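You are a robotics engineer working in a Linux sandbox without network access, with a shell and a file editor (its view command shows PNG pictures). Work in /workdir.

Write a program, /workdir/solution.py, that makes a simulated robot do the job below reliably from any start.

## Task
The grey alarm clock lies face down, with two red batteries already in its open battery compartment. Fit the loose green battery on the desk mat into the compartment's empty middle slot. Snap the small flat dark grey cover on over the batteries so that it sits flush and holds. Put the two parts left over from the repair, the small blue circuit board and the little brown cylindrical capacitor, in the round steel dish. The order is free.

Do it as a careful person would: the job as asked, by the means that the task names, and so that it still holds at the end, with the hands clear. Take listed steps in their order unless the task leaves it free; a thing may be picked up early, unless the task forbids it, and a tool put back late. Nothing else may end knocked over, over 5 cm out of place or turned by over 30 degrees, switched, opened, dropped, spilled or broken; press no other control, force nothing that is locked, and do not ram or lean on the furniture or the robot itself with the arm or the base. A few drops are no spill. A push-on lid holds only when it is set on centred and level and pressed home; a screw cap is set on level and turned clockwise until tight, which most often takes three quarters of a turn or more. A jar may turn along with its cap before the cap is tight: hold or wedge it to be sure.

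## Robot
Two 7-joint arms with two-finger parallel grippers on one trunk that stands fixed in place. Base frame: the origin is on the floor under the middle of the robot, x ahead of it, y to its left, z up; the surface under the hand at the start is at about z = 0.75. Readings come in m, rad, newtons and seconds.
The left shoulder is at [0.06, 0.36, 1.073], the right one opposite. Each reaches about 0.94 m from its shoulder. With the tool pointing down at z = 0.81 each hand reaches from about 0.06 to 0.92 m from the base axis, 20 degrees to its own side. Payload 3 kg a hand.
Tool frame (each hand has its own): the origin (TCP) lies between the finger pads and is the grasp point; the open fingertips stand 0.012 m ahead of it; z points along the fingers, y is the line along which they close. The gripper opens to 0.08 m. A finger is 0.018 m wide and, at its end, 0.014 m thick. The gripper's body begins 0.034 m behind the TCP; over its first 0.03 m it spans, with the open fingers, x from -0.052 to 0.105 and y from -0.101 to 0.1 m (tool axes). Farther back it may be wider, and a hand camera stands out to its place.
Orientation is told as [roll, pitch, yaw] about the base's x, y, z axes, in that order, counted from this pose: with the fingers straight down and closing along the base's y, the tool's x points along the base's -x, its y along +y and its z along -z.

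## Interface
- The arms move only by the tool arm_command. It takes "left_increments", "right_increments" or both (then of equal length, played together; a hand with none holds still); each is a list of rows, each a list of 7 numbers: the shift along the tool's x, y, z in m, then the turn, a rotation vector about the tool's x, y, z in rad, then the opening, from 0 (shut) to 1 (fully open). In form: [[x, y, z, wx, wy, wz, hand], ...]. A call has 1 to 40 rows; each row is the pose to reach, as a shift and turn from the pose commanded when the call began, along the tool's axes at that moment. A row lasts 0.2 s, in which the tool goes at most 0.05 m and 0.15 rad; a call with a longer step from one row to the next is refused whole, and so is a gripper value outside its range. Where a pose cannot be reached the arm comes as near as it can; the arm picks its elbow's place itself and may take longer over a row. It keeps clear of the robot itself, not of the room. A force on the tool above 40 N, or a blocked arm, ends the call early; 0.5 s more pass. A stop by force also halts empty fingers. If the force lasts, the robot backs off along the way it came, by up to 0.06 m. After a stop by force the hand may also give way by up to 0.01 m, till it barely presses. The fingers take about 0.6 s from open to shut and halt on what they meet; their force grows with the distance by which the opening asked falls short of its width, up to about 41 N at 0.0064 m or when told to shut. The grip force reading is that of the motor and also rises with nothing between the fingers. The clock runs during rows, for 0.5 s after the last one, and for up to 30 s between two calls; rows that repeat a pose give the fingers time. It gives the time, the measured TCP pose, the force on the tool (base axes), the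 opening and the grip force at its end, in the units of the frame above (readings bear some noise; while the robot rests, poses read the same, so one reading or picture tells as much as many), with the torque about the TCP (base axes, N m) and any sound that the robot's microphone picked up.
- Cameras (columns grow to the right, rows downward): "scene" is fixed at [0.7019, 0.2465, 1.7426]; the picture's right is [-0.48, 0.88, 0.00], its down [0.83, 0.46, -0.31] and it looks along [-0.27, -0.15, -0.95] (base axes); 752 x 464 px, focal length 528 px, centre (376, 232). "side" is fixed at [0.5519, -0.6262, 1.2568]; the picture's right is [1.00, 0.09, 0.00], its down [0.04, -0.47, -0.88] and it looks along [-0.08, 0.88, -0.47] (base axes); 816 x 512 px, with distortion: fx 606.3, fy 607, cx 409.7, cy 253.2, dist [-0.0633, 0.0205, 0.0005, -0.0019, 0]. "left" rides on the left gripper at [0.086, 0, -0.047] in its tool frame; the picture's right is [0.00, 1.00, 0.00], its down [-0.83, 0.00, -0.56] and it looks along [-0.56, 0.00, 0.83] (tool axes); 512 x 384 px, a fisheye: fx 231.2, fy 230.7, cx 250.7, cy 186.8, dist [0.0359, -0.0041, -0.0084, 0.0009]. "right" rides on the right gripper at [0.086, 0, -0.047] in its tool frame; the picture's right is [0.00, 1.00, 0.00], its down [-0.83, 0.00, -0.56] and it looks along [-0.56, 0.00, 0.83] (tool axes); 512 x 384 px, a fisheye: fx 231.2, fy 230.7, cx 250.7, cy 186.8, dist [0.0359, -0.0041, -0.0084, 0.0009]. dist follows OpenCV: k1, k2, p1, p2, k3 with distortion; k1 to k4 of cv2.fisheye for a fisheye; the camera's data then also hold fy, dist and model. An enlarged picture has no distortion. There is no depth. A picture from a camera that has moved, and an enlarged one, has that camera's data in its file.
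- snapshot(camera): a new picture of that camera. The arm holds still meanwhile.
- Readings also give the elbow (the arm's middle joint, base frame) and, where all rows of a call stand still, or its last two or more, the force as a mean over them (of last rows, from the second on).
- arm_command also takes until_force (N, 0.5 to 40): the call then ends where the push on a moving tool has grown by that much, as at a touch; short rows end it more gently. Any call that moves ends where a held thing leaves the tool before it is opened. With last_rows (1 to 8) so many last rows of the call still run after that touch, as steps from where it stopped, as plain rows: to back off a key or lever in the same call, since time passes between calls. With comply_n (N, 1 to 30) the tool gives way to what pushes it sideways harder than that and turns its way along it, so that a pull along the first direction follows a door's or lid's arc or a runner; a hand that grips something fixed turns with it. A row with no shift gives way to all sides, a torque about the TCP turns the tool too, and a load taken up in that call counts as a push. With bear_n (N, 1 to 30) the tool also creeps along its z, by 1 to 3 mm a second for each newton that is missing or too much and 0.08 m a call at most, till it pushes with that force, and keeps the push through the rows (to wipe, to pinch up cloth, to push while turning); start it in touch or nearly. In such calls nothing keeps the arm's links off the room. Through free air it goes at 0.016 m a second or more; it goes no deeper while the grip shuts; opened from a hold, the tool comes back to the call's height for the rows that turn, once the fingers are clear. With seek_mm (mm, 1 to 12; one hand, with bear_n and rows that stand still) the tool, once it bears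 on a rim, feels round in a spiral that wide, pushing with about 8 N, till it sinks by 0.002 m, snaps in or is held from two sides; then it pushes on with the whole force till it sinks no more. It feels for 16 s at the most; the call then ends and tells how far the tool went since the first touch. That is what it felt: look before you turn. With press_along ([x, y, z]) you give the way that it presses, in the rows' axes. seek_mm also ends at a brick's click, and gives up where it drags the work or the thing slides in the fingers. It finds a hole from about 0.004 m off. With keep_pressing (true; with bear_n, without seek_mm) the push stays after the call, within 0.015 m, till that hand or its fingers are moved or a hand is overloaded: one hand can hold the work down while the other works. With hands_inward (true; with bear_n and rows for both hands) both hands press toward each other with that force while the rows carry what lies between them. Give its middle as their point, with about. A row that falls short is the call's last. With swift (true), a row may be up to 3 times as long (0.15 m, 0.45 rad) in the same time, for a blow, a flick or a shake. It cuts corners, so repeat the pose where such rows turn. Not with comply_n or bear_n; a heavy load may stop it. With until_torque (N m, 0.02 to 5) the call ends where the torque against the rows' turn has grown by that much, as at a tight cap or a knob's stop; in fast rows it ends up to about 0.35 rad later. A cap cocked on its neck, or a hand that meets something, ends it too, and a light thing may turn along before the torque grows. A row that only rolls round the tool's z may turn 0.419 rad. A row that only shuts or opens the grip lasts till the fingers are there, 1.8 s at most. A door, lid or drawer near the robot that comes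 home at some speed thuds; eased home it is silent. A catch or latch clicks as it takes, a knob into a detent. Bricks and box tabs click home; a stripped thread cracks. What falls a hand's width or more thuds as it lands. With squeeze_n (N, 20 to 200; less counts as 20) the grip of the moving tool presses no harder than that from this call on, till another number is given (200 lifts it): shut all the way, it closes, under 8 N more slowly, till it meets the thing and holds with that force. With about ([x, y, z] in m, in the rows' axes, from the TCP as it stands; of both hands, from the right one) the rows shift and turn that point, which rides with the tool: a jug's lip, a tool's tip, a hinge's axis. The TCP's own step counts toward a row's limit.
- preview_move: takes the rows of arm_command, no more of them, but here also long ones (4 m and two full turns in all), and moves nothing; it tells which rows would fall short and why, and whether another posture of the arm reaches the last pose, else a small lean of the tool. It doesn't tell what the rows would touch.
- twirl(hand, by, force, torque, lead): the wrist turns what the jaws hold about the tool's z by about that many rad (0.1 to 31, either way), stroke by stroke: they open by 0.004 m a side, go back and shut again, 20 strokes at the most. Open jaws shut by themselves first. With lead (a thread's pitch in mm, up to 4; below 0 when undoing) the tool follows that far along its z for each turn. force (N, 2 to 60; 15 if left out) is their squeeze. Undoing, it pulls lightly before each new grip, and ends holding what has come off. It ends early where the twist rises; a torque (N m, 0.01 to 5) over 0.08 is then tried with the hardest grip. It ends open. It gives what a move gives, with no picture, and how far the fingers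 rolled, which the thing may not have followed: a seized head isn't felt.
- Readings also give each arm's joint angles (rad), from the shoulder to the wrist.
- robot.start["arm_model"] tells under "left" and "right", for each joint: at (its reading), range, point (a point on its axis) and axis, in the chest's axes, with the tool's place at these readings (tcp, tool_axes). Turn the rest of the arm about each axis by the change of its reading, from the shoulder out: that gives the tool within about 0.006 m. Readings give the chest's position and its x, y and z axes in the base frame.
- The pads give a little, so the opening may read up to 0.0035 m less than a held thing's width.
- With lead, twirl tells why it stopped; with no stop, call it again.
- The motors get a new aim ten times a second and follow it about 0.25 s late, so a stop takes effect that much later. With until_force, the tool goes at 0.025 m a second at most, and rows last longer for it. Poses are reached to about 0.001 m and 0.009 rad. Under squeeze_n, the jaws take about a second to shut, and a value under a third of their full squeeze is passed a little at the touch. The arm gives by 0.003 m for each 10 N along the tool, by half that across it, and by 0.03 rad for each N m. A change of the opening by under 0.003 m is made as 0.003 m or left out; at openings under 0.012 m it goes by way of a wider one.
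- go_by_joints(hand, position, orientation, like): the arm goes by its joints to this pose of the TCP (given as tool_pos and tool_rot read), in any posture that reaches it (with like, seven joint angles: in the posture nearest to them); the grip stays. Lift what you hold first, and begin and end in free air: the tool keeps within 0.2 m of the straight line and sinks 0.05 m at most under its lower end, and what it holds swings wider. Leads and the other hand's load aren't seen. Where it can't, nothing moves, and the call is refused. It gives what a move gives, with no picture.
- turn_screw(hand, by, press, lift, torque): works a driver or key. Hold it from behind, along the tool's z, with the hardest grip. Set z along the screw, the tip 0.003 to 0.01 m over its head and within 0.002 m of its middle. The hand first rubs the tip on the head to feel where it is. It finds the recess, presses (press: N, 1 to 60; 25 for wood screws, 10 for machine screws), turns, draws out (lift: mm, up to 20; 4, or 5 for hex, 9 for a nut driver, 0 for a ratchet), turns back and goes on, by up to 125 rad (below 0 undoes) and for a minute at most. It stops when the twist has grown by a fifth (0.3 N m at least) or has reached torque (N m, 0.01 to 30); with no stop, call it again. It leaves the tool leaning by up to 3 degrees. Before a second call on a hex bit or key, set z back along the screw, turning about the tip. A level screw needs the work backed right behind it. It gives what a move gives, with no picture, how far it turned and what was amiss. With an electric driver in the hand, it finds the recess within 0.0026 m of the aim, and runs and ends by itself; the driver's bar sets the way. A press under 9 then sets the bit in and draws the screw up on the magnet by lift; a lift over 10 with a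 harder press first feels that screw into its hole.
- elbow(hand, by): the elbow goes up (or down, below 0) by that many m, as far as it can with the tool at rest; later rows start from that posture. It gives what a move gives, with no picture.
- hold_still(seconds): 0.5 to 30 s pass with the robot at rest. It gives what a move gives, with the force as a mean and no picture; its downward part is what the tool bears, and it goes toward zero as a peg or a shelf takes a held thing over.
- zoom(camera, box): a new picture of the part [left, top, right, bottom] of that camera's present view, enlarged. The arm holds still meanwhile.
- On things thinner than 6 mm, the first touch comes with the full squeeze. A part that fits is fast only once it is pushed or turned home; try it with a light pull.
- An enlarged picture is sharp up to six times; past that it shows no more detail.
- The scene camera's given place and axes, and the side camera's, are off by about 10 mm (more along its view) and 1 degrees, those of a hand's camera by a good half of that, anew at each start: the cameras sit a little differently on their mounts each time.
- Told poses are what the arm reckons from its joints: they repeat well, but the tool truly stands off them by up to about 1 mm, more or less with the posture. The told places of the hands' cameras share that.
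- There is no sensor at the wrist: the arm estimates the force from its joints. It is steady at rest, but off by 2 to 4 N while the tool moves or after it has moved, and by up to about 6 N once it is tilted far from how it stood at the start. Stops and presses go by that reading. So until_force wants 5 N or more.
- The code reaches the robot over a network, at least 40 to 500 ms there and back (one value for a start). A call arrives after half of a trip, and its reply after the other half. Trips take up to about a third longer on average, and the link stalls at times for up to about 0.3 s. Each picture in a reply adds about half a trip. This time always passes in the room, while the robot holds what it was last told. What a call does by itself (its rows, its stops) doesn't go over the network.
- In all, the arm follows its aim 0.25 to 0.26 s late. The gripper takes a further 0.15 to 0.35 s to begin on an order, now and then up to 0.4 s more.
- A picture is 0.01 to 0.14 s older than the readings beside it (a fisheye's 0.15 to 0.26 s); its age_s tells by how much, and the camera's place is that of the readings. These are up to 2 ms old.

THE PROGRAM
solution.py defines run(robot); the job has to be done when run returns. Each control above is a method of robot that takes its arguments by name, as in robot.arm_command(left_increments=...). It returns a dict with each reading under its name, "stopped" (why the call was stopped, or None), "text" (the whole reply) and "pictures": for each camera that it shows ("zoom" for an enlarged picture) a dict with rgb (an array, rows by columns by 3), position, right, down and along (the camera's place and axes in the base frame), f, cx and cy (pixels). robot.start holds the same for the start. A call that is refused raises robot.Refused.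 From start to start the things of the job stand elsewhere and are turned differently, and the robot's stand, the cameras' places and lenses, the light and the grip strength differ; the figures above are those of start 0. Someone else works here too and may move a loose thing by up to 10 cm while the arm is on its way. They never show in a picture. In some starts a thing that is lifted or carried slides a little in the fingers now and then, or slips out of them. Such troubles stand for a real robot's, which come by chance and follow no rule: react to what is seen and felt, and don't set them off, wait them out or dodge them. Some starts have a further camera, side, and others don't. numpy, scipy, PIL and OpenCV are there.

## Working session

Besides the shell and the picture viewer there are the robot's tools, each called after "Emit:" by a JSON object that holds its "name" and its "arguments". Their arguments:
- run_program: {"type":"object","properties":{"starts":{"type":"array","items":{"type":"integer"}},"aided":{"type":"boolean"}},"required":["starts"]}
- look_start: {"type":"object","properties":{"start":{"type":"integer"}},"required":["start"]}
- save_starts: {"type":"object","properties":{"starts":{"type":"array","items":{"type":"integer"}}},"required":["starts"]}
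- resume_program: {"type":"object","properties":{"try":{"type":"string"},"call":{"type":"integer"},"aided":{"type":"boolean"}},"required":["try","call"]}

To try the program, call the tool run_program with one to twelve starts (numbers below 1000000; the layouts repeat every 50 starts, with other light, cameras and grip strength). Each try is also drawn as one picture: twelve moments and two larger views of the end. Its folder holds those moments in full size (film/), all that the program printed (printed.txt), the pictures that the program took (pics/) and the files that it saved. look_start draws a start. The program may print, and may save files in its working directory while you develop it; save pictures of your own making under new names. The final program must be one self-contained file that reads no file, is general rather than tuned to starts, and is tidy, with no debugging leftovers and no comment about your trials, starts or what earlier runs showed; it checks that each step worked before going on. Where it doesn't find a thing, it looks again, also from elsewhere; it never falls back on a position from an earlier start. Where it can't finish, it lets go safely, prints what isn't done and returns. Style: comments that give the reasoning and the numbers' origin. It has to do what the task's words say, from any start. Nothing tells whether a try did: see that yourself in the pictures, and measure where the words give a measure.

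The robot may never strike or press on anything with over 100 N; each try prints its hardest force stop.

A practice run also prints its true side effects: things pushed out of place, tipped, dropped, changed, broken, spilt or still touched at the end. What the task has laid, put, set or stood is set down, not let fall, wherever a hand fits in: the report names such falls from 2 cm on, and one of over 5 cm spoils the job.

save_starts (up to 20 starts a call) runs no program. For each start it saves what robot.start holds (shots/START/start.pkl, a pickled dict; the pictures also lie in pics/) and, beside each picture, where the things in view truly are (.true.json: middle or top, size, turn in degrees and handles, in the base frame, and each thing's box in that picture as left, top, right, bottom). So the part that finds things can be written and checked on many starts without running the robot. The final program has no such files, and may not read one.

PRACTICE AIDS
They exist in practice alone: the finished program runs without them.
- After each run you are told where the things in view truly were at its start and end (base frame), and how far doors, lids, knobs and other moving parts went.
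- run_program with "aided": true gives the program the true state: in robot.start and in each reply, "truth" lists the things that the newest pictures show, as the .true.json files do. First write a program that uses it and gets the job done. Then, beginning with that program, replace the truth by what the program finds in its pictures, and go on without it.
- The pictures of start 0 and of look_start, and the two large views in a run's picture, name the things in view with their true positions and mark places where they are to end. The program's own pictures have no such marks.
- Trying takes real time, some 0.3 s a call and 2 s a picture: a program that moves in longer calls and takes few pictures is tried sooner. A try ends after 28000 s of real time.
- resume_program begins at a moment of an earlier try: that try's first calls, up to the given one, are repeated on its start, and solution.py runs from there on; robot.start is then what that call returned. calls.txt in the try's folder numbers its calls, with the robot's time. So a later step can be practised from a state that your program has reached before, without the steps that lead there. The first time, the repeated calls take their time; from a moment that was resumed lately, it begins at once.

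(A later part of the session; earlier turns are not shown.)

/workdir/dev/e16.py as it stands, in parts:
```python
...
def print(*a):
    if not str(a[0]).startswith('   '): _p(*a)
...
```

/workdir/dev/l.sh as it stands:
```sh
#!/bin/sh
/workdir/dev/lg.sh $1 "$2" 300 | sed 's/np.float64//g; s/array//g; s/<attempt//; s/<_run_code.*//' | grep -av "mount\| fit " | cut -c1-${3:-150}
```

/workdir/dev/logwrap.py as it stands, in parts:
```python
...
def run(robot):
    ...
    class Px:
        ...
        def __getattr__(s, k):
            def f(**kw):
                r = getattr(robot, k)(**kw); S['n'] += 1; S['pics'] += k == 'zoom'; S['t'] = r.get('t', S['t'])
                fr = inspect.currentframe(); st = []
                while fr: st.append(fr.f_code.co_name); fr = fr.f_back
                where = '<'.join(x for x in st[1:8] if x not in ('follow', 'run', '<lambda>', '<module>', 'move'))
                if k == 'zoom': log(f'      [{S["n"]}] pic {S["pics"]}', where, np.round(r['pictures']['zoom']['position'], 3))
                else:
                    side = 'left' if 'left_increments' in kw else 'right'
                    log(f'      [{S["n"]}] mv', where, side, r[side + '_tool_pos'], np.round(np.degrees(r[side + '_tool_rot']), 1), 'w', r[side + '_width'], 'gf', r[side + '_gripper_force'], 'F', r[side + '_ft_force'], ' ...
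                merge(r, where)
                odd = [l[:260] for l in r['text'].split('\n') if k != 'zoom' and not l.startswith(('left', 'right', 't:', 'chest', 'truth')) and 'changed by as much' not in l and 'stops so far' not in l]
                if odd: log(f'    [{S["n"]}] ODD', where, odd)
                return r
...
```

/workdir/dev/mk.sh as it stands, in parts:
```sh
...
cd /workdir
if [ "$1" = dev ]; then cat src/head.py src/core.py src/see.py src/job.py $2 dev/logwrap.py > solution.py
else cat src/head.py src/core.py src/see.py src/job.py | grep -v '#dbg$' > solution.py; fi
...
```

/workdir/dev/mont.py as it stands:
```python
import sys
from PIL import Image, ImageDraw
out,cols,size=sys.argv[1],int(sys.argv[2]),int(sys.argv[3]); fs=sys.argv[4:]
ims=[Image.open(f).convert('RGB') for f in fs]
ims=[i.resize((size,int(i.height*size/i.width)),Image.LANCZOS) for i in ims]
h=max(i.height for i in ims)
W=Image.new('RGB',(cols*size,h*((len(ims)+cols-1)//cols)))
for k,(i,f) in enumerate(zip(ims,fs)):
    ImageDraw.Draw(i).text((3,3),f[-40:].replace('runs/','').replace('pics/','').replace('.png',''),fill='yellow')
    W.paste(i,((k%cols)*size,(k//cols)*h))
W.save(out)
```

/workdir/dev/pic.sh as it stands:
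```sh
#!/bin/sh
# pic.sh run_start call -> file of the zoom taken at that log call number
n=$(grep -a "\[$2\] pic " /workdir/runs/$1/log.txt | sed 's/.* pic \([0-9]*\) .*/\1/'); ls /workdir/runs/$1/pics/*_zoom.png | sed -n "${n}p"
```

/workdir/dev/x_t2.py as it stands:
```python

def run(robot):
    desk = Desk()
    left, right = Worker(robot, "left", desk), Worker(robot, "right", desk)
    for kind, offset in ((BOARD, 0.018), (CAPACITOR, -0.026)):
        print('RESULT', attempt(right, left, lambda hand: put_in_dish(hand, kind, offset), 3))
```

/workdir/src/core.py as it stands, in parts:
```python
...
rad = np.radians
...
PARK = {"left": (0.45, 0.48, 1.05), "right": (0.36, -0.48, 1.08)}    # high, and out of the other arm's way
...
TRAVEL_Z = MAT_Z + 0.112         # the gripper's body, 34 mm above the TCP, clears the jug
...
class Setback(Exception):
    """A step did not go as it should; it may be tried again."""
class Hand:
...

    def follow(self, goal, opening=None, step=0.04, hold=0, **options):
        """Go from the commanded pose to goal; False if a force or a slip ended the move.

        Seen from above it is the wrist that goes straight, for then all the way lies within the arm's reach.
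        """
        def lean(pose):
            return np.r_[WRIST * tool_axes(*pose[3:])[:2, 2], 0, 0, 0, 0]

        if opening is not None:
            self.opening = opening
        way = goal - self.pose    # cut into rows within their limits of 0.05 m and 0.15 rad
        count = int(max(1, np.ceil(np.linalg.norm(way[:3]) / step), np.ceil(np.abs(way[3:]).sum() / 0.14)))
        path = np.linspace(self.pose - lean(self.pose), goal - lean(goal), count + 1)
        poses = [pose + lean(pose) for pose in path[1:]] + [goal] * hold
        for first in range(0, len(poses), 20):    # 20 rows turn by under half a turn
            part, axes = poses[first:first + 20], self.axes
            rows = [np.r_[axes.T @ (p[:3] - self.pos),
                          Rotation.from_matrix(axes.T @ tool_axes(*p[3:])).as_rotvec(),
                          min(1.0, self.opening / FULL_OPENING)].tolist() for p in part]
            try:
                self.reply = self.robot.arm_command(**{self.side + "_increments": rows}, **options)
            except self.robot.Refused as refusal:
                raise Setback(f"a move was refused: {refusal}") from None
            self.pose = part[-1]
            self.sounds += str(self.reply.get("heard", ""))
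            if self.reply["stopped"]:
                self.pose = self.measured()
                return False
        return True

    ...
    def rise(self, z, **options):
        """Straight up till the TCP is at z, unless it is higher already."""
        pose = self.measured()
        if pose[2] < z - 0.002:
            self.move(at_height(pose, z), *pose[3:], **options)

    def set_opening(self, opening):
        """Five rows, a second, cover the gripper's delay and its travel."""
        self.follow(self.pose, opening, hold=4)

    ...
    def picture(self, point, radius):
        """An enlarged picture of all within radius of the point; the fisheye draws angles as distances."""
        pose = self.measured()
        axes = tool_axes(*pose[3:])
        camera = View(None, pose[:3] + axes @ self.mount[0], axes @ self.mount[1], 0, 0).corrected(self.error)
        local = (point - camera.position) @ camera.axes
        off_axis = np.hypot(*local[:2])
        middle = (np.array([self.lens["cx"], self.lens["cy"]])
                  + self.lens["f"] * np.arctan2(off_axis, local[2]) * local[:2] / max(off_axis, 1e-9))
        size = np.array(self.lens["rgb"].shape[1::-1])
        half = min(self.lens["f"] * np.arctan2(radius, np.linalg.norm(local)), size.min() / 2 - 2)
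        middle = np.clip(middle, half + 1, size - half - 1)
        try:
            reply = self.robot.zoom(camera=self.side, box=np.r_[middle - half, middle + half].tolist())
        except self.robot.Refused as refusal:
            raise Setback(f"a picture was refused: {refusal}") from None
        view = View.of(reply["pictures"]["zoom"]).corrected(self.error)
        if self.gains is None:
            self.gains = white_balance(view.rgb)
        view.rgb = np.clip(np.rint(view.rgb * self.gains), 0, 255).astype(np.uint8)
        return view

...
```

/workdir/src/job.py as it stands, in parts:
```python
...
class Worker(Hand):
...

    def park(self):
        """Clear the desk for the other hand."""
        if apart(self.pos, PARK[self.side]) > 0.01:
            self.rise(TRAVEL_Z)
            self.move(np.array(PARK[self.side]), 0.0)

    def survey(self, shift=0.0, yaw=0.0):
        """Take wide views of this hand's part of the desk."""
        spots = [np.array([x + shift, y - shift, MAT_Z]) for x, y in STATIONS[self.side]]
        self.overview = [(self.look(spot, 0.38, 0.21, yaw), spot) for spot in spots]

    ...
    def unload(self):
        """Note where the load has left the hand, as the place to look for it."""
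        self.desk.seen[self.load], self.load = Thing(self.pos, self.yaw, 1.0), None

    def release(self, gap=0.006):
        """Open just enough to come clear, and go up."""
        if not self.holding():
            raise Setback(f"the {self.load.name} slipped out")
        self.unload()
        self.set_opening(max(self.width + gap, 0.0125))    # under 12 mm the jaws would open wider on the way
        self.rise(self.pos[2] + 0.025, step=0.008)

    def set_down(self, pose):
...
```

```bash
cd /workdir; grep -a "mv \|SETBACK\|grasp" runs/037_start1019/log.txt | sed 's/<attempt//; s/ w [0-9.]* gf.* J/ J/; s/ right / /; s/<put_in_dish//; s/^ *//' | cut -c1-175 | head -60
```

```text
[1] mv park left [0.4491, 0.4796, 1.0497] [-0.1 -0.1 -0.2] J [-0.1, -0.41, -0.19, 2.55, -0.09, 1.0, -0.23] E [0.0069, 0.3698, 1.3949]
[2] mv look<survey<prepare [0.5666, -0.1293, 1.0628] [ 0.1 15.8  0. ] J [0.26, 0.19, 0.14, 1.81, 0.08, 1.4, 0.38] E [0.1911, -0.313, 1.368]
[4] mv look<survey<prepare [0.698, -0.1122, 1.062] [ -0.5  16.3 -29.5] J [0.26, 0.6, 0.07, 1.22, 0.16, 1.53, 0.82] E [0.2951, -0.2911, 1.2891]
[6] mv look<calibration_views<prepare [0.6076, -0.1557, 0.8326] [  0.3  16.2 -47.1] J [0.25, 0.52, 0.06, 1.98, 0.32, 0.78, 0.88] E [0.28, -0.299, 1.3059]
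[8] mv rise<look<calibration_views<prepare [0.6071, -0.1559, 0.8648] [  0.2  16.2 -47. ] J [0.25, 0.46, 0.05, 1.99, 0.31, 0.84, 0.9] E [0.265, -0.3031, 1.3211]
[9] mv look<calibration_views<prepare [0.552, -0.1058, 0.8724] [ -0.2 -12.3  -2. ] J [0.49, 0.29, -0.02, 2.33, -0.3, 0.35, 0.78] E [0.2089, -0.2821, 1.353]
[11] mv look<calibration_views<prepare [0.5694, -0.0397, 0.8334] [ 0.2 16.  43.1] J [0.37, 0.64, 0.23, 1.76, -0.21, 1.04, -0.04] E [0.289, -0.252, 1.2789]
[13] mv rise<look<calibration_views<prepare [0.5697, -0.0397, 0.8646] [ 0.2 16.  43. ] J [0.36, 0.58, 0.24, 1.77, -0.2, 1.09, -0.05] E [0.278, -0.257, 1.2929]
[14] mv look<calibration_views<prepare [0.622, -0.029, 0.9307] [ 0.  29.9 42.9] J [0.44, 0.85, 0.2, 1.12, -0.22, 1.71, -0.11] E [0.3159, -0.2219, 1.2209]
[16] mv look<calibration_views<prepare [0.5403, -0.0929, 0.8736] [ -0.2 -11.7  87.7] J [-0.06, 0.34, 0.53, 2.3, 0.03, 0.45, -1.12] E [0.2328, -0.329, 1.3481]
[18] mv look<calibration_views<prepare [0.4927, -0.0762, 0.8331] [  0.2  15.5 133. ] J [0.26, 0.36, 0.34, 2.31, -0.76, 0.58, -1.09] E [0.232, -0.286, 1.341]
[20] mv rise<look<close_look<locate [0.492, -0.0762, 0.8636] [  0.2  15.4 132.9] J [0.23, 0.28, 0.38, 2.32, -0.67, 0.62, -1.16] E [0.2112, -0.2931, 1.3551]
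[21] mv look<close_look<locate [0.6127, -0.0995, 0.9343] [  -0.2   16.4 -179.9] J [-0.06, 0.32, 0.51, 2.15, -0.56, 0.51, -2.28] E [0.23, -0.3301, 1.3509]
[23] mv look<close_look<locate [0.4929, -0.2246, 0.9088] [   0.4   15.9 -148.8] J [0.08, -0.04, 0.26, 2.72, 0.3, 0.2, -3.64] E [0.125, -0.334, 1.3919]
[25] mv look<obstacles<pick [0.4946, -0.2233, 0.9077] [  -0.1   15.9 -148.9] J [0.08, -0.03, 0.26, 2.71, 0.32, 0.21, -3.66] E [0.1271, -0.3331, 1.3911]
[27] mv obstacles<pick [0.5198, -0.2656, 0.9073] [   0.    15.8 -149.4] J [1.74, -0.31, -1.68, 2.63, -0.65, 0.29, -3.05] E [0.1582, -0.4491, 1.371]
[28]    grasp circuit board [ 0.5523 -0.1879  0.755 ] turn 0 open 0.038 True room 0.0312 floor 0.753
[29] mv pick [0.5318, -0.2198, 0.8738] [ 0.   2.8 65.4] J [2.5, -0.32, -2.23, 2.38, -0.49, 0.65, -0.49] E [0.217, -0.3958, 1.3569]
[30] mv pick [0.5527, -0.1874, 0.8653] [ 0.3  0.  29.4] J [2.53, -0.45, -2.22, 2.29, -0.6, 0.65, 0.24] E [0.2469, -0.4119, 1.336]
[31] mv settle<pick [0.5519, -0.1885, 0.8163] [-0.2 -0.1 29.5] J [2.55, -0.61, -2.28, 2.26, -0.84, 0.63, 0.4] E [0.282, -0.4331, 1.3009]
[32] mv settle<pick [0.5526, -0.1882, 0.8163] [-0.2 -0.1 28.9] J [2.56, -0.61, -2.28, 2.26, -0.84, 0.63, 0.41] E [0.283, -0.4329, 1.301]
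[34] mv touch<pick [0.5527, -0.1876, 0.7766] [-0.1 -0.1 28.9] J [2.54, -0.77, -2.28, 2.21, -1.05, 0.65, 0.53] E [0.308, -0.4551, 1.263]
[35] mv touch<pick [0.5519, -0.1873, 0.7656] [-0.1 -0.1 28.9] J [2.52, -0.82, -2.27, 2.2, -1.11, 0.67, 0.56] E [0.3149, -0.463, 1.2501]
[36] mv pick [0.5527, -0.1886, 0.7655] [ 0.3 -0.1 29. ] J [2.52, -0.82, -2.27, 2.19, -1.1, 0.67, 0.55] E [0.3139, -0.465, 1.249]
[37] mv pick [0.5526, -0.1885, 0.7655] [ 0.3 -0.1 29. ] J [2.52, -0.82, -2.27, 2.19, -1.1, 0.67, 0.55] E [0.3139, -0.465, 1.249]
[38] mv rise<pick [0.5531, -0.1885, 0.8163] [ 0.4  0.  28.9] J [2.42, -0.74, -2.13, 2.24, -1.0, 0.74, 0.49] E [0.2899, -0.47, 1.277]
[39] mv settle<carry [0.6832, -0.1068, 0.8169] [  0.   -0.2 -70.3] J [2.87, -0.93, -2.35, 1.66, -0.81, 0.91, 2.07] E [0.353, -0.3818, 1.2152]
[40] mv settle<carry [0.6845, -0.1071, 0.817] [ -0.1   0.3 -70.8] J [2.86, -0.94, -2.35, 1.65, -0.8, 0.91, 2.06] E [0.3541, -0.3831, 1.2141]
[40] SETBACK Set a place is out of the arm's reach
[41] mv settle<carry<set_down<let_go [0.5524, -0.1887, 0.8168] [ 0.1  0.3 29. ] J [2.34, -0.84, -2.04, 2.22, -1.11, 0.84, 0.55] E [0.2931, -0.4961, 1.2561]
[42] mv settle<carry<set_down<let_go [0.5523, -0.1886, 0.8169] [ 0.1 -0.1 28.9] J [2.34, -0.84, -2.04, 2.23, -1.12, 0.83, 0.55] E [0.2931, -0.497, 1.2561]
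[43] mv touch<set_down<let_go [0.5525, -0.1882, 0.7775] [-0.3 -0.2 28.9] J [2.41, -0.9, -2.14, 2.19, -1.21, 0.79, 0.6] E [0.311, -0.4929, 1.235]
[44] mv touch<set_down<let_go [0.553, -0.1877, 0.7654] [-0.3 -0.2 29. ] J [2.43, -0.92, -2.17, 2.18, -1.23, 0.78, 0.62] E [0.3159, -0.4919, 1.227]
[45] mv set_opening<release<set_down<let_go [0.553, -0.1877, 0.7654] [-0.3 -0.2 28.9] J [2.43, -0.92, -2.17, 2.18, -1.23, 0.78, 0.62] E [0.3159, -0.4919, 1.227]
[46] mv rise<release<set_down<let_go [0.553, -0.1885, 0.7908] [-0.4 -0.2 28.9] J [2.38, -0.88, -2.11, 2.21, -1.18, 0.8, 0.59] E [0.3053, -0.495, 1.241]
[47] mv rise<let_go [0.5522, -0.1888, 0.8647] [-0.4 -0.2 28.9] J [2.24, -0.78, -1.91, 2.25, -1.03, 0.89, 0.51] E [0.2709, -0.5, 1.279]
[48] mv look<close_look<locate [0.7379, -0.136, 0.9323] [  0.2  16.4 -32. ] J [2.82, -1.06, -2.14, 1.19, -0.59, 1.42, 1.12] E [0.364, -0.3881, 1.189]
[50] mv look<close_look<locate [0.6123, -0.1544, 0.908] [-0.5 16.  28.8] J [2.57, -0.9, -1.97, 1.76, -0.82, 1.4, 0.37] E [0.3261, -0.4402, 1.2441]
[52] mv look<obstacles<pick [0.6118, -0.1549, 0.9081] [ 0.1 16.1 28.8] J [2.57, -0.9, -1.97, 1.76, -0.81, 1.4, 0.36] E [0.3261, -0.442, 1.2432]
[54] mv obstacles<pick [0.5871, -0.1118, 0.908] [ 0.  16.1 28.8] J [2.62, -0.9, -1.95, 1.78, -0.8, 1.39, 0.44] E [0.33, -0.426, 1.2439]
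[55]    grasp circuit board [ 0.5528 -0.1883  0.755 ] turn 0 open 0.038 True room 0.0143 floor 0.753
[56] mv pick [0.5532, -0.1879, 0.8636] [ 0.  -0.3 29. ] J [2.24, -0.8, -1.9, 2.24, -1.04, 0.9, 0.51] E [0.2729, -0.504, 1.275]
[57] mv settle<pick [0.5523, -0.1883, 0.816] [ 0.   0.  28.5] J [2.33, -0.86, -2.03, 2.22, -1.13, 0.84, 0.57] E [0.2942, -0.5, 1.2519]
[58] mv settle<pick [0.5523, -0.1883, 0.8162] [ 0.   0.  28.5] J [2.33, -0.86, -2.03, 2.22, -1.13, 0.84, 0.57] E [0.2939, -0.5009, 1.252]
[60] mv touch<pick [0.5531, -0.1881, 0.7771] [ 0.   0.  28.5] J [2.4, -0.92, -2.13, 2.19, -1.22, 0.8, 0.61] E [0.3118, -0.4969, 1.2289]
[61] mv touch<pick [0.5538, -0.1888, 0.7653] [ 0.   0.  28.5] J [2.41, -0.94, -2.15, 2.17, -1.24, 0.8, 0.62] E [0.3161, -0.497, 1.2222]
[62] mv pick [0.5522, -0.1882, 0.7654] [ 0.   0.  28.5] J [2.41, -0.94, -2.15, 2.18, -1.24, 0.79, 0.62] E [0.3159, -0.4969, 1.223]
[63] mv pick [0.5522, -0.188, 0.7654] [ 0.   0.  28.5] J [2.41, -0.94, -2.15, 2.18, -1.24, 0.79, 0.62] E [0.3159, -0.497, 1.222]
[64] mv rise<pick [0.5517, -0.1879, 0.816] [ 0.   0.  28.5] J [2.32, -0.86, -2.03, 2.22, -1.14, 0.85, 0.57] E [0.294, -0.5019, 1.2509]
[65] mv settle<carry [0.6835, -0.1078, 0.817] [  0.    0.4 -71.1] J [2.85, -0.94, -2.34, 1.66, -0.81, 0.91, 2.07] E [0.354, -0.385, 1.214]
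[66] mv settle<carry [0.6845, -0.1077, 0.8177] [  0.    0.4 -71.5] J [2.86, -0.94, -2.34, 1.65, -0.81, 0.91, 2.08] E [0.354, -0.385, 1.214]
[66] SETBACK Set a place is out of the arm's reach
[67] mv settle<carry<set_down<let_go [0.5525, -0.1878, 0.8165] [ 0.5  0.1 28.5] J [2.34, -0.84, -2.05, 2.22, -1.1, 0.83, 0.55] E [0.293, -0.496, 1.256]
[68] mv settle<carry<set_down<let_go [0.5517, -0.1885, 0.8166] [ 0.   0.  28.3] J [2.34, -0.83, -2.05, 2.23, -1.11, 0.82, 0.56] E [0.2932, -0.495, 1.2582]
[69] mv touch<set_down<let_go [0.5521, -0.1884, 0.7778] [ 0.   0.  28.4] J [2.41, -0.9, -2.14, 2.2, -1.2, 0.78, 0.6] E [0.3098, -0.493, 1.2349]
[70] mv touch<set_down<let_go [0.5519, -0.1883, 0.7654] [ 0.   0.  28.4] J [2.43, -0.92, -2.17, 2.18, -1.22, 0.78, 0.62] E [0.3162, -0.4921, 1.227]
[71] mv set_opening<release<set_down<let_go [0.5518, -0.1881, 0.7656] [-0.4  0.  28.4] J [2.43, -0.92, -2.17, 2.18, -1.23, 0.78, 0.62] E [0.316, -0.4899, 1.2281]
[72] mv rise<release<set_down<let_go [0.5517, -0.1888, 0.7905] [-0.5 -0.1 28.3] J [2.39, -0.87, -2.11, 2.21, -1.18, 0.8, 0.6] E [0.3049, -0.4931, 1.243]
[73] mv rise<let_go [0.5515, -0.1892, 0.8643] [-0.5  0.  28.3] J [2.24, -0.77, -1.91, 2.25, -1.02, 0.89, 0.52] E [0.27, -0.499, 1.281]
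[74] mv look<close_look<locate [0.737, -0.1345, 0.9323] [  0.2  16.4 -32. ] J [2.82, -1.06, -2.15, 1.19, -0.59, 1.42, 1.13] E [0.364, -0.3871, 1.1889]
```

```bash
cd /workdir; python3 - <<'EOF'
def edit(p, pairs):
    s=open(p).read()
    for a,b in pairs:
        assert s.count(a)==1,(p,a,s.count(a))
        s=s.replace(a,b)
    open(p,'w').write(s)
job=open('src/job.py').read()
park=job[job.index('    def park(self):'):job.index('    def survey(')]
edit('src/job.py',[(park,''),
('''            self.unload()
        self.rise(TRAVEL_Z)
''','''            self.unload()
        self.rise(TRAVEL_Z)
        self.untwist()
''')])
edit('src/core.py',[
('''    def set_opening(self''',park+'''    def untwist(self):
        """At a joint's limit the arm may roll its upper arm or forearm over, and then lacks reach; undo that."""
        first, now = (np.array(reply[self.side + "_joint angles"]) for reply in (self.robot.start, self.reply))
        if np.abs(now - first)[[2, 4]].max() > rad(75):
            self.park()
            self.reply = self.order("go_by_joints", hand=self.side, position=list(PARK[self.side]),
                                    orientation=[0, 0, 0], like=first.tolist())
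            self.pose = np.r_[PARK[self.side], 0, 0, 0]

    def set_opening(self'''),
('''    def follow(self''','''    def order(self, control, **arguments):
        """Call one of the robot's controls; a refusal is a setback like any other."""
        try:
            return getattr(self.robot, control)(**arguments)
        except self.robot.Refused as refusal:
            raise Setback(f"{control} was refused: {refusal}") from None

    def follow(self'''),
('''            try:
                self.reply = self.robot.arm_command(**{self.side + "_increments": rows}, **options)
            except self.robot.Refused as refusal:
                raise Setback(f"a move was refused: {refusal}") from None
''','''            self.reply = self.order("arm_command", **{self.side + "_increments": rows}, **options)
'''),
('''        try:
            reply = self.robot.zoom(camera=self.side, box=np.r_[middle - half, middle + half].tolist())
        except self.robot.Refused as refusal:
            raise Setback(f"a picture was refused: {refusal}") from None
''','''        reply = self.order("zoom", camera=self.side, box=np.r_[middle - half, middle + half].tolist())
'''),
])
s=open('dev/logwrap.py').read()
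s=s.replace("side = 'left' if 'left_increments' in kw else 'right'","side = kw.get('hand') or ('left' if 'left_increments' in kw else 'right')").replace("('follow', 'run',","('order', 'follow', 'run',").replace('st[1:8]','st[1:9]')
open('dev/logwrap.py','w').write(s)
EOF
dev/mk.sh dev dev/x_t2.py
```

```text
(no output)
```

Emit:
{"name": "run_program", "arguments": {"starts": [1019], "aided": true}}

```text
start 1019: the program ran to its end; ended at 191 s after 117 calls; force stops 0; side effects: salvaged circuit board was let fall 4 cm into its place; picture: runs/038_start1019/film.png
truly, at the start (base frame, m): small battery middle [0.531, -0.106, 0.758], turned 160.0 degrees; centre clock battery slot top [0.603, 0.225, 0.779], turned -95.0 degrees; alarm clock middle [0.605, 0.246, 0.772], turned -95.0 degrees; salvaged circuit board middle [0.552, -0.188, 0.757], turned 29.0 degrees; steel parts dish middle [0.68, -0.1, 0.774], turned -90.0 degrees; capacitor middle [0.544, -0.01, 0.759], turned 114.0 degrees; space key middle [0.667, 0.325, 0.782], slid to -0.0 (shut 0.0, open 0.004); test lead plug middle [0.486, 0.29, 0.787], turned -5.0 degrees; b key middle [0.686, 0.327, 0.782], slid to -0.0 (shut 0.0, open 0.004); plastic jug middle [0.634, -0.363, 0.818], turned -10.0 degrees; v key middle [0.687, 0.346, 0.782], slid to -0.0 (shut 0.0, open 0.004); alt key middle [0.669, 0.397, 0.782], slid to -0.0 (shut 0.0, open 0.004); n key middle [0.686, 0.308, 0.782], slid to -0.0 (shut 0.0, open 0.004); small battery middle [0.591, 0.227, 0.785], turned -92.0 degrees; c key middle [0.688, 0.365, 0.782], slid to -0.0 (shut 0.0, open 0.004); test lead plug middle [0.485, 0.276, 0.787], turned -5.0 degrees
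truly, at the end (base frame, m): small battery middle [0.531, -0.106, 0.758], turned 160.0 degrees; centre clock battery slot top [0.603, 0.225, 0.779], turned -95.0 degrees; alarm clock middle [0.605, 0.246, 0.772], turned -95.0 degrees; salvaged circuit board middle [0.558, -0.189, 0.757], turned 29.0 degrees; steel parts dish middle [0.632, -0.147, 0.774], turned -86.0 degrees; capacitor middle [0.609, -0.159, 0.773], turned 95.0 degrees; menu mouse button middle [0.585, 0.044, 0.775], slid to -0.0 (shut 0.0, open 0.001); keypad enter key middle [0.668, 0.037, 0.782], slid to -0.0 (shut 0.0, open 0.004); scroll wheel middle [0.581, 0.06, 0.777], turned to -0.0 degrees (shut 0.0, open 360.0); plastic jug middle [0.634, -0.363, 0.818], turned -10.0 degrees; computer mouse middle [0.547, 0.061, 0.773], turned -91.0 degrees; keypad period key middle [0.659, 0.056, 0.782], slid to -0.0 (shut 0.0, open 0.004); main mouse button middle [0.586, 0.076, 0.775], slid to -0.0 (shut 0.0, open 0.001); keypad plus key middle [0.706, 0.036, 0.782], slid to -0.0 (shut 0.0, open 0.004); keypad three key middle [0.678, 0.056, 0.782], slid to -0.0 (shut 0.0, open 0.004); keypad six key middle [0.697, 0.055, 0.782], slid to -0.0 (shut 0.0, open 0.004)
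truly, parts that move: space key slides from 0 (shut) to 4 (open) mm: -0 at the start, -0 to -0 on the way, -0 at the end; b key slides from 0 (shut) to 4 (open) mm: -0 at the start, -0 to -0 on the way, -0 at the end; v key slides from 0 (shut) to 4 (open) mm: -0 at the start, -0 to -0 on the way, -0 at the end; alt key slides from 0 (shut) to 4 (open) mm: -0 at the start, -0 to -0 on the way, -0 at the end; n key slides from 0 (shut) to 4 (open) mm: -0 at the start, -0 to -0 on the way, -0 at the end; c key slides from 0 (shut) to 4 (open) mm: -0 at the start, -0 to -0 on the way, -0 at the end; range dial turns from 0 (shut) to 270 (open) degrees: 135 at the start, 135 to 135 on the way, 135 at the end; keypad enter key slides from 0 (shut) to 4 (open) mm: -0 at the start, -0 to -0 on the way, -0 at the end
```

```bash
cd /workdir; grep -a "mv \|SETBACK\|grasp\|RESULT\|ODD" runs/038_start1019/log.txt | sed 's/<attempt//; s/ w [0-9.]* gf.* J/ J/; s/ right / /; s/<put_in_dish//; s/^ *//' | cut -c1-175 | grep -a -B1 -A3 "untwist\|SETBACK\|RESULT"
```

```text
[42] mv settle<carry [0.6466, -0.1449, 0.8159] [  0.1  -0.2 -84.4] J [1.15, 0.87, -0.87, 1.86, 0.88, 0.85, 1.3] E [0.23, -0.134, 1.236]
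[43] SETBACK Set the dish is no longer where it was
[44] mv settle<carry<set_down<let_go [0.5505, -0.1872, 0.8169] [ 0.1 -0.2 29. ] J [0.99, 0.47, -0.6, 2.3, 0.56, 0.51, -0.56] E [0.2111, -0.2149, 1.324]
[45] mv settle<carry<set_down<let_go [0.5511, -0.1896, 0.8172] [ 0.   0.4 29.5] J [0.99, 0.47, -0.6, 2.29, 0.55, 0.52, -0.56] E [0.2122, -0.2152, 1.323]
[46] mv touch<set_down<let_go [0.5514, -0.1896, 0.8038] [ 0.1  0.4 29.5] J [0.96, 0.5, -0.57, 2.28, 0.57, 0.5, -0.58] E [0.219, -0.2112, 1.3161]
--
[67] mv set_opening<pick [0.5551, -0.19, 0.7841] [ 0.4  0.  29.7] J [0.92, 0.56, -0.52, 2.26, 0.63, 0.47, -0.63] E [0.2309, -0.2049, 1.304]
[67] SETBACK Set the fingers missed the circuit board
[68] mv rise<let_go [0.555, -0.1898, 0.8648] [ 0.4  0.  29.8] J [1.04, 0.35, -0.68, 2.3, 0.41, 0.6, -0.48] E [0.1912, -0.24, 1.3469]
[69] mv look<close_look<locate [0.7009, -0.1468, 0.9329] [-0.3 16.  -0.2] J [0.75, 0.81, -0.66, 1.33, 0.52, 1.44, 0.05] E [0.295, -0.2089, 1.242]
[71] mv look<close_look<locate [0.6138, -0.1569, 0.9081] [ 0.1 15.7 29.5] J [0.96, 0.57, -0.67, 1.81, 0.32, 1.17, -0.37] E [0.2321, -0.2058, 1.304]
--
[86] mv set_opening<pick [0.5564, -0.1894, 0.781] [-0.1 -0.1 29.3] J [0.92, 0.57, -0.52, 2.25, 0.63, 0.46, -0.62] E [0.2331, -0.2018, 1.301]
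[86] SETBACK Set the fingers missed the circuit board
[87] mv rise<let_go [0.5569, -0.1893, 0.8655] [-0.1 -0.1 29.3] J [1.04, 0.36, -0.69, 2.3, 0.4, 0.6, -0.46] E [0.1909, -0.239, 1.347]
[87] RESULT the fingers missed the circuit board
[88] mv look<close_look<locate [0.7009, -0.1469, 0.9326] [ 0.  16.3  0.2] J [0.74, 0.82, -0.65, 1.33, 0.51, 1.44, 0.04] E [0.2958, -0.21, 1.2419]
[90] mv look<close_look<locate [0.5718, -0.0608, 0.9067] [  0.3  16.1 -63.7] J [1.23, 0.5, -0.82, 2.01, 0.83, 0.95, 1.03] E [0.184, -0.189, 1.3222]
[92] mv look<obstacles<pick [0.5718, -0.0624, 0.9078] [ -0.2  16.  -63.3] J [1.23, 0.51, -0.82, 2.0, 0.82, 0.96, 1.03] E [0.1851, -0.1889, 1.3221]
--
[116] mv look<close_look<locate [0.566, -0.1473, 0.9332] [   0.2   16.  -179.9] J [0.72, 0.13, -0.32, 2.39, -0.2, 0.38, -2.56] E [0.167, -0.3, 1.3758]
[117] RESULT None
```

```bash
cd /workdir; sed 's/<attempt//; s/ J \[.*//; s/ right / /; s/<put_in_dish//; s/^ *//; s/np.float64//g; s/array//g' runs/038_start1019/log.txt | cut -c1-170 | awk '/^\[27\]/{p=1} /^\[88\]/{p=0} p' | grep -av "held\| pic " | head -120
```

```text
[27] mv look<obstacles<pick [0.4922, -0.222, 0.9079] [  -0.1   16.  -150.4] w 0.08 gf 0.0 F [-1.0, 3.0, 2.9] 
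[29] mv obstacles<pick [0.516, -0.2656, 0.9095] [   0.7   15.4 -150.5] w 0.08 gf 0.1 F [-1.9, 0.2, 3.0] 
[30]    grasp circuit board [ 0.5506 -0.1887  0.755 ] turn 0 open 0.038 True room 0.0061 floor 0.753
[31] mv pick [0.5284, -0.219, 0.8745] [ 0.   3.9 64.5] w 0.0385 gf 0.0 F [-2.2, -1.9, 0.9] 
[32] mv pick [0.5496, -0.1896, 0.866] [-0.6  0.6 28.8] w 0.0385 gf 0.0 F [-1.7, -1.3, -0.2] 
[33] mv settle<pick [0.5519, -0.1888, 0.8158] [-0.5 -0.1 29.3] w 0.0385 gf 0.1 F [-1.1, -1.5, 0.3] 
[34] mv settle<pick [0.5499, -0.1888, 0.8161] [ 0.  -0.1 29.3] w 0.0385 gf 0.0 F [-1.2, -1.5, 0.3] 
[35]    glance circuit board (([4.6, 2.7, 0. ]), (-0.0), 0.95)
[36] mv touch<pick [0.5501, -0.1889, 0.7765] [ 0.  -0.1 29.3] w 0.0385 gf 0.1 F [-0.9, -0.7, 2.3] 
[37] mv touch<pick [0.5501, -0.1887, 0.7651] [ 0.  -0.1 29.3] w 0.0385 gf 0.1 F [-1.8, 1.7, 2.5] stop
[37]    touch 0.7531
[38] mv pick [0.5501, -0.1885, 0.7652] [ 0.  -0.1 29.3] w 0.0385 gf 0.1 F [-2.0, 1.6, 2.8] 
[39] mv pick [0.5509, -0.1885, 0.7656] [ 0.5  0.  29.3] w 0.0311 gf 17.8 F [-2.1, 0.6, 1.8] 
[40] mv rise<pick [0.5501, -0.1884, 0.8162] [ 0.5  0.  29.3] w 0.0311 gf 18.0 F [-1.9, 0.6, -0.5] 
[40] t63.8 now dish [0.632, -0.147, 0.774] -86.0 0 [0.753, 0.795] from [0.628, -0.146, 0.774] rise<pick
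[41] mv settle<carry [0.6475, -0.1444, 0.8173] [  0.1  -0.2 -84.5] w 0.0311 gf 17.9 F [-2.3, -0.5, -0.4] 
[42] mv settle<carry [0.6466, -0.1449, 0.8159] [  0.1  -0.2 -84.4] w 0.0311 gf 17.7 F [-2.4, -0.3, 0.1] 
[43]    glance dish (([10.,  0., 28.]), (0.0), 0.21)
[43] SETBACK Set the dish is no longer where it was
[44] mv settle<carry<set_down<let_go [0.5505, -0.1872, 0.8169] [ 0.1 -0.2 29. ] w 0.0311 gf 18.4 F [0.0, -0.5, 1.7] 
[45] mv settle<carry<set_down<let_go [0.5511, -0.1896, 0.8172] [ 0.   0.4 29.5] w 0.0311 gf 18.1 F [-0.5, -0.5, 0.5] 
[46] mv touch<set_down<let_go [0.5514, -0.1896, 0.8038] [ 0.1  0.4 29.5] w 0.0311 gf 18.3 F [-1.2, -1.2, 0.8] stop
[47] mv touch<set_down<let_go [0.5514, -0.1896, 0.8037] [ 0.1  0.4 29.5] w 0.0311 gf 18.2 F [-1.3, -1.6, 0.7] stop
[48] mv set_opening<release<set_down<let_go [0.5514, -0.1896, 0.8036] [ 0.1  0.4 29.5] w 0.0371 gf 0.0 F [-1.2, -1.7, 0.6] 
[48] t79.9 JUMP pcb [0.558, -0.189, 0.757] 29.0 0 [0.753, 0.761] from [0.553, -0.189, 0.795] set_opening<release<set_down<let_go
[49] mv rise<release<set_down<let_go [0.5515, -0.1894, 0.8289] [ 0.1  0.4 29.5] w 0.0371 gf 0.0 F [-1.3, -0.4, -0.1] 
[50] mv rise<let_go [0.5507, -0.1896, 0.8643] [ 0.   0.3 29.5] w 0.0371 gf 0.1 F [-1.7, -0.3, -0.1] 
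[51] mv look<close_look<locate [0.6963, -0.1451, 0.9334] [ 0.2 16.1  0.2] w 0.0371 gf 0.1 F [-3.0, 0.4, 0.0] 
[53] mv look<close_look<locate [0.6098, -0.1562, 0.908] [ 0.3 15.8 29.2] w 0.0371 gf 0.0 F [-2.2, 0.9, 0.1] 
[55] mv look<close_look<locate [0.5741, -0.1776, 0.9201] [-0.1  1.3 29.9] w 0.0371 gf 0.0 F [0.3, -0.7, 0.0] 
[57] mv look<obstacles<pick [0.614, -0.1561, 0.9075] [ 0.  15.8 29.5] w 0.0371 gf 0.1 F [0.0, -0.2, 0.3] 
[59] mv obstacles<pick [0.5895, -0.1129, 0.9079] [ 0.  15.8 29.6] w 0.0371 gf 0.0 F [-0.4, -0.1, 0.1] 
[60]    grasp circuit board [ 0.5556 -0.19    0.7743] turn 0 open 0.038 True room 0.0053 floor 0.7723
[61] mv pick [0.5555, -0.1905, 0.8651] [-0.2  0.3 29.2] w 0.0371 gf 0.0 F [-0.4, -0.4, 1.4] 
[62] mv settle<pick [0.5557, -0.1902, 0.8158] [-0.1  0.  29.1] w 0.0371 gf 0.2 F [-3.1, 0.3, 2.5] 
[63] mv settle<pick [0.5557, -0.1898, 0.8161] [-0.1  0.  29.2] w 0.0371 gf 0.0 F [-3.1, 0.1, 2.4] 
[64] mv touch<pick [0.556, -0.1894, 0.7789] [-0.1  0.  29.2] w 0.0371 gf 0.1 F [-2.5, -1.6, 1.4] 
[64]    touch 0.7669
[65] mv pick [0.5552, -0.1901, 0.7841] [ 0.4  0.  29.7] w 0.0371 gf 0.0 F [-1.5, -2.3, 0.6] 
[66] mv pick [0.5551, -0.19, 0.7841] [ 0.4  0.  29.7] w 0.0 gf 27.5 F [-1.6, -1.5, 0.6] 
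[67] mv set_opening<pick [0.5551, -0.19, 0.7841] [ 0.4  0.  29.7] w 0.038 gf 0.0 F [-1.5, -1.7, 0.4] 
[67] SETBACK Set the fingers missed the circuit board
[68] mv rise<let_go [0.555, -0.1898, 0.8648] [ 0.4  0.  29.8] w 0.038 gf 0.0 F [-2.4, 0.3, 0.9] 
[69] mv look<close_look<locate [0.7009, -0.1468, 0.9329] [-0.3 16.  -0.2] w 0.038 gf 0.1 F [-1.5, -0.6, -1.0] 
[71] mv look<close_look<locate [0.6138, -0.1569, 0.9081] [ 0.1 15.7 29.5] w 0.038 gf 0.1 F [-0.7, -1.8, -0.1] 
[73] mv look<close_look<locate [0.5775, -0.1771, 0.9203] [ 0.   1.1 29.1] w 0.038 gf 0.0 F [-1.7, -0.4, 2.2] 
[75] mv look<obstacles<pick [0.6155, -0.1562, 0.9075] [ 0.3 16.  29.6] w 0.038 gf 0.1 F [-1.1, -1.3, -0.1] 
[77] mv obstacles<pick [0.5905, -0.1129, 0.9072] [-0.3 15.8 29.4] w 0.038 gf 0.1 F [-1.0, 0.6, 1.4] 
[78]    grasp circuit board [ 0.5566 -0.1896  0.7712] turn 0 open 0.038 True room 0.0032 floor 0.7692
[79] mv pick [0.5566, -0.1898, 0.8657] [-0.1  0.2 29.3] w 0.038 gf 0.0 F [-1.3, 0.4, 0.3] 
[80] mv settle<pick [0.5566, -0.1896, 0.8159] [-0.1  0.2 29.3] w 0.038 gf 0.1 F [-1.3, 0.8, 1.6] 
[81] mv settle<pick [0.5561, -0.1889, 0.816] [ 0.3 -0.1 29.3] w 0.038 gf 0.1 F [-0.8, 0.7, 1.9] 
[82] mv touch<pick [0.5561, -0.1888, 0.7774] [ 0.3 -0.1 29.3] w 0.038 gf 0.0 F [-2.3, 0.7, 1.1] 
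[83] mv touch<pick [0.5561, -0.1889, 0.7756] [ 0.3  0.  29.3] w 0.038 gf 0.1 F [-2.5, 0.0, 1.8] 
[83]    touch 0.7636
[84] mv pick [0.5567, -0.1899, 0.781] [ 0.2  0.  29.3] w 0.038 gf 0.2 F [-1.1, 0.6, 0.7] 
[85] mv pick [0.5564, -0.1894, 0.781] [-0.1 -0.1 29.3] w 0.0 gf 28.8 F [-0.9, 0.3, 1.0] 
[86] mv set_opening<pick [0.5564, -0.1894, 0.781] [-0.1 -0.1 29.3] w 0.038 gf 0.0 F [-0.8, 0.3, 0.9] 
[86] SETBACK Set the fingers missed the circuit board
[87] mv rise<let_go [0.5569, -0.1893, 0.8655] [-0.1 -0.1 29.3] w 0.038 gf 0.0 F [-0.4, -0.4, -0.2] 
[87] RESULT the fingers missed the circuit board
```

```bash
cd /workdir; grep -a "dish" runs/038_start1019/log.txt | grep -a "JUMP\|now" | cut -c1-200; python3 dev/mont.py tmp/m.png 4 480 $(for n in 28 30 35 43 54 56 58 60; do dev/pic.sh 038_start1019 $n; done)
```

```text
    [6] t9.1 JUMP dish [0.635, -0.14, 0.774] -90.0 0 [0.753, 0.795] from [0.68, -0.1, 0.774] look<calibration_views<prepare<attempt
    [8] t10.7 now dish [0.628, -0.146, 0.774] -90.0 0 [0.753, 0.795] from [0.635, -0.14, 0.774] rise<look<calibration_views<prepare<attempt
    [40] t63.8 now dish [0.632, -0.147, 0.774] -86.0 0 [0.753, 0.795] from [0.628, -0.146, 0.774] rise<pick<put_in_dish<attempt
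```

View /workdir/tmp/m.png

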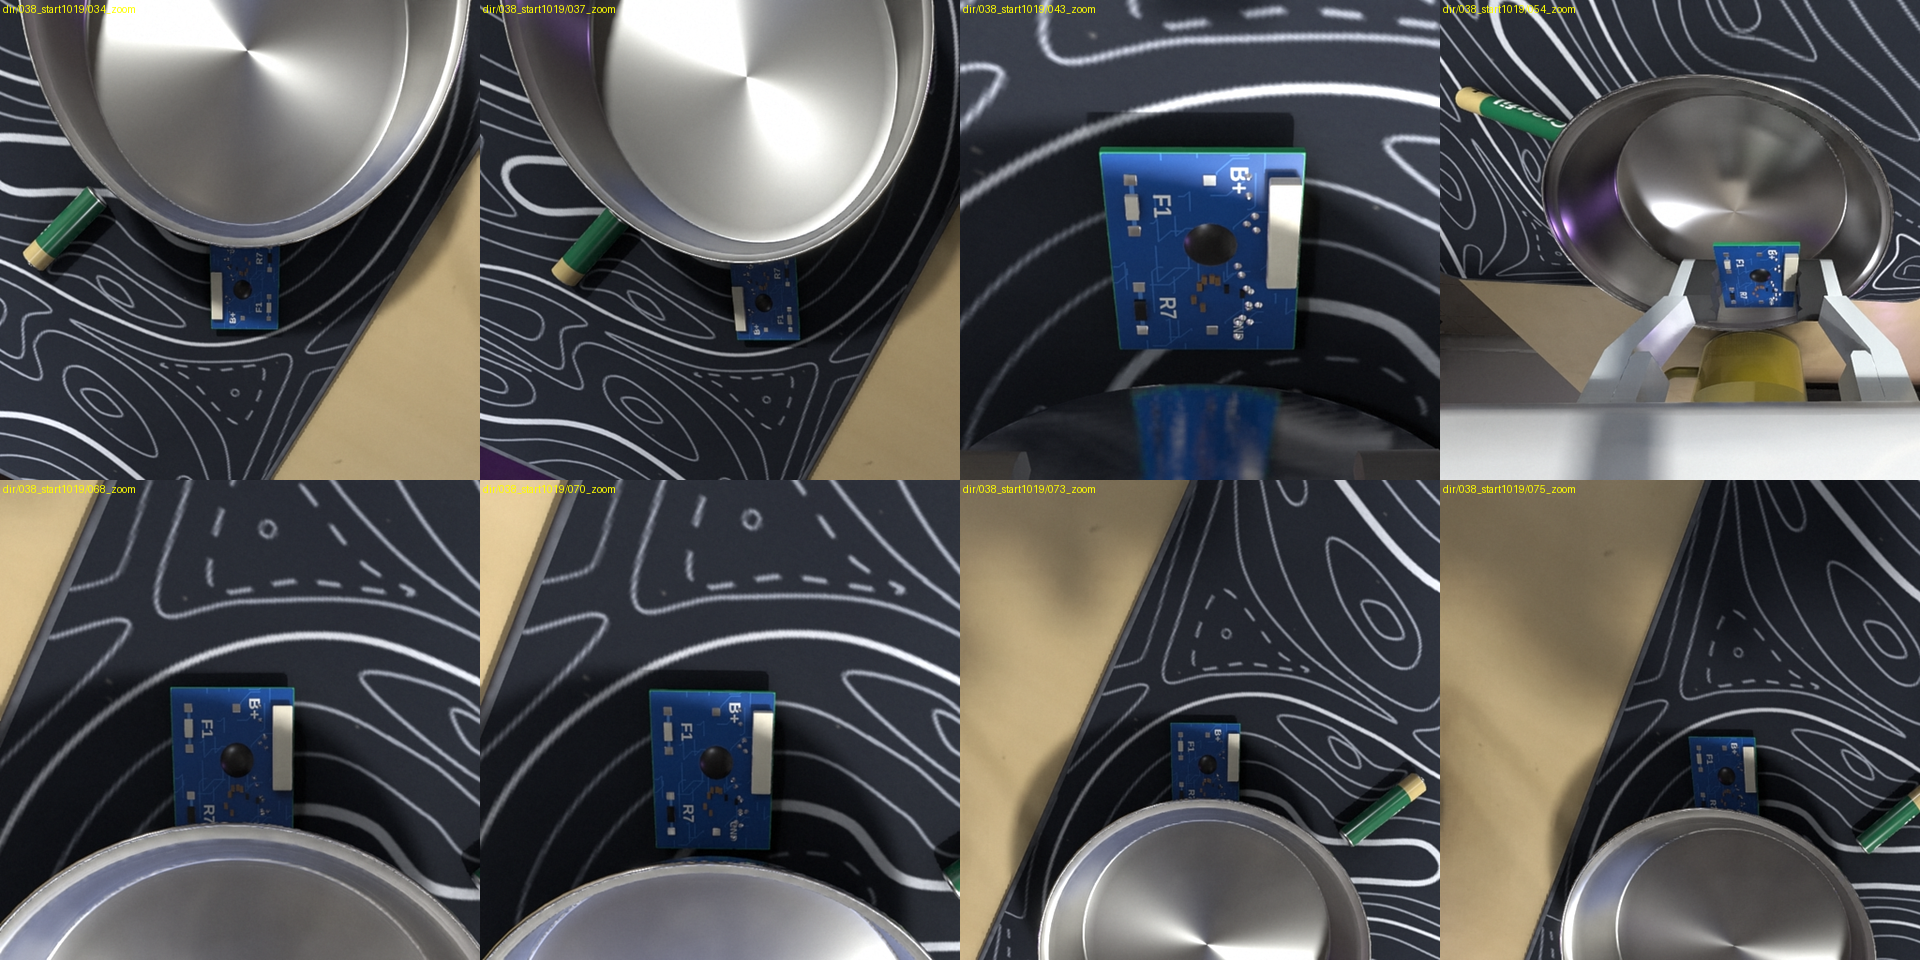

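```bash
cd /workdir; cat runs/0{2[4-9],3[0-9]}_start*/log.txt | grep -a "glance dish" | sed 's/np.float64//g; s/array//g; s/.*glance dish//' | python3 -c "
import sys,re,numpy as np
R=[[float(x) for x in re.findall(r'-?\d+\.?\d*',l)] for l in sys.stdin]
R=np.array([r for r in R if len(r)==5]); d=np.hypot(R[:,0],R[:,1])
print(len(R)); print(np.percentile(d,[50,75,90,95,100])); print(np.percentile(R[:,4],[0,5,25,50,100])); print(R[np.argsort(-d)[:8]])"
```

```text
44
[ 4.24264069  5.45308717  6.61668002  7.24875358 10.        ]
[0.18 0.21 0.23 0.27 0.42]
[[10.    0.   28.    0.    0.21]
 [ 8.    1.   28.    0.    0.25]
 [ 7.    2.   28.    0.    0.26]
 [ 7.    1.   28.    0.    0.27]
 [ 6.    3.   28.    0.    0.24]
 [ 4.    5.   28.    0.    0.21]
 [ 6.    1.   28.    0.    0.25]
 [ 6.    0.   28.    0.    0.28]]
```

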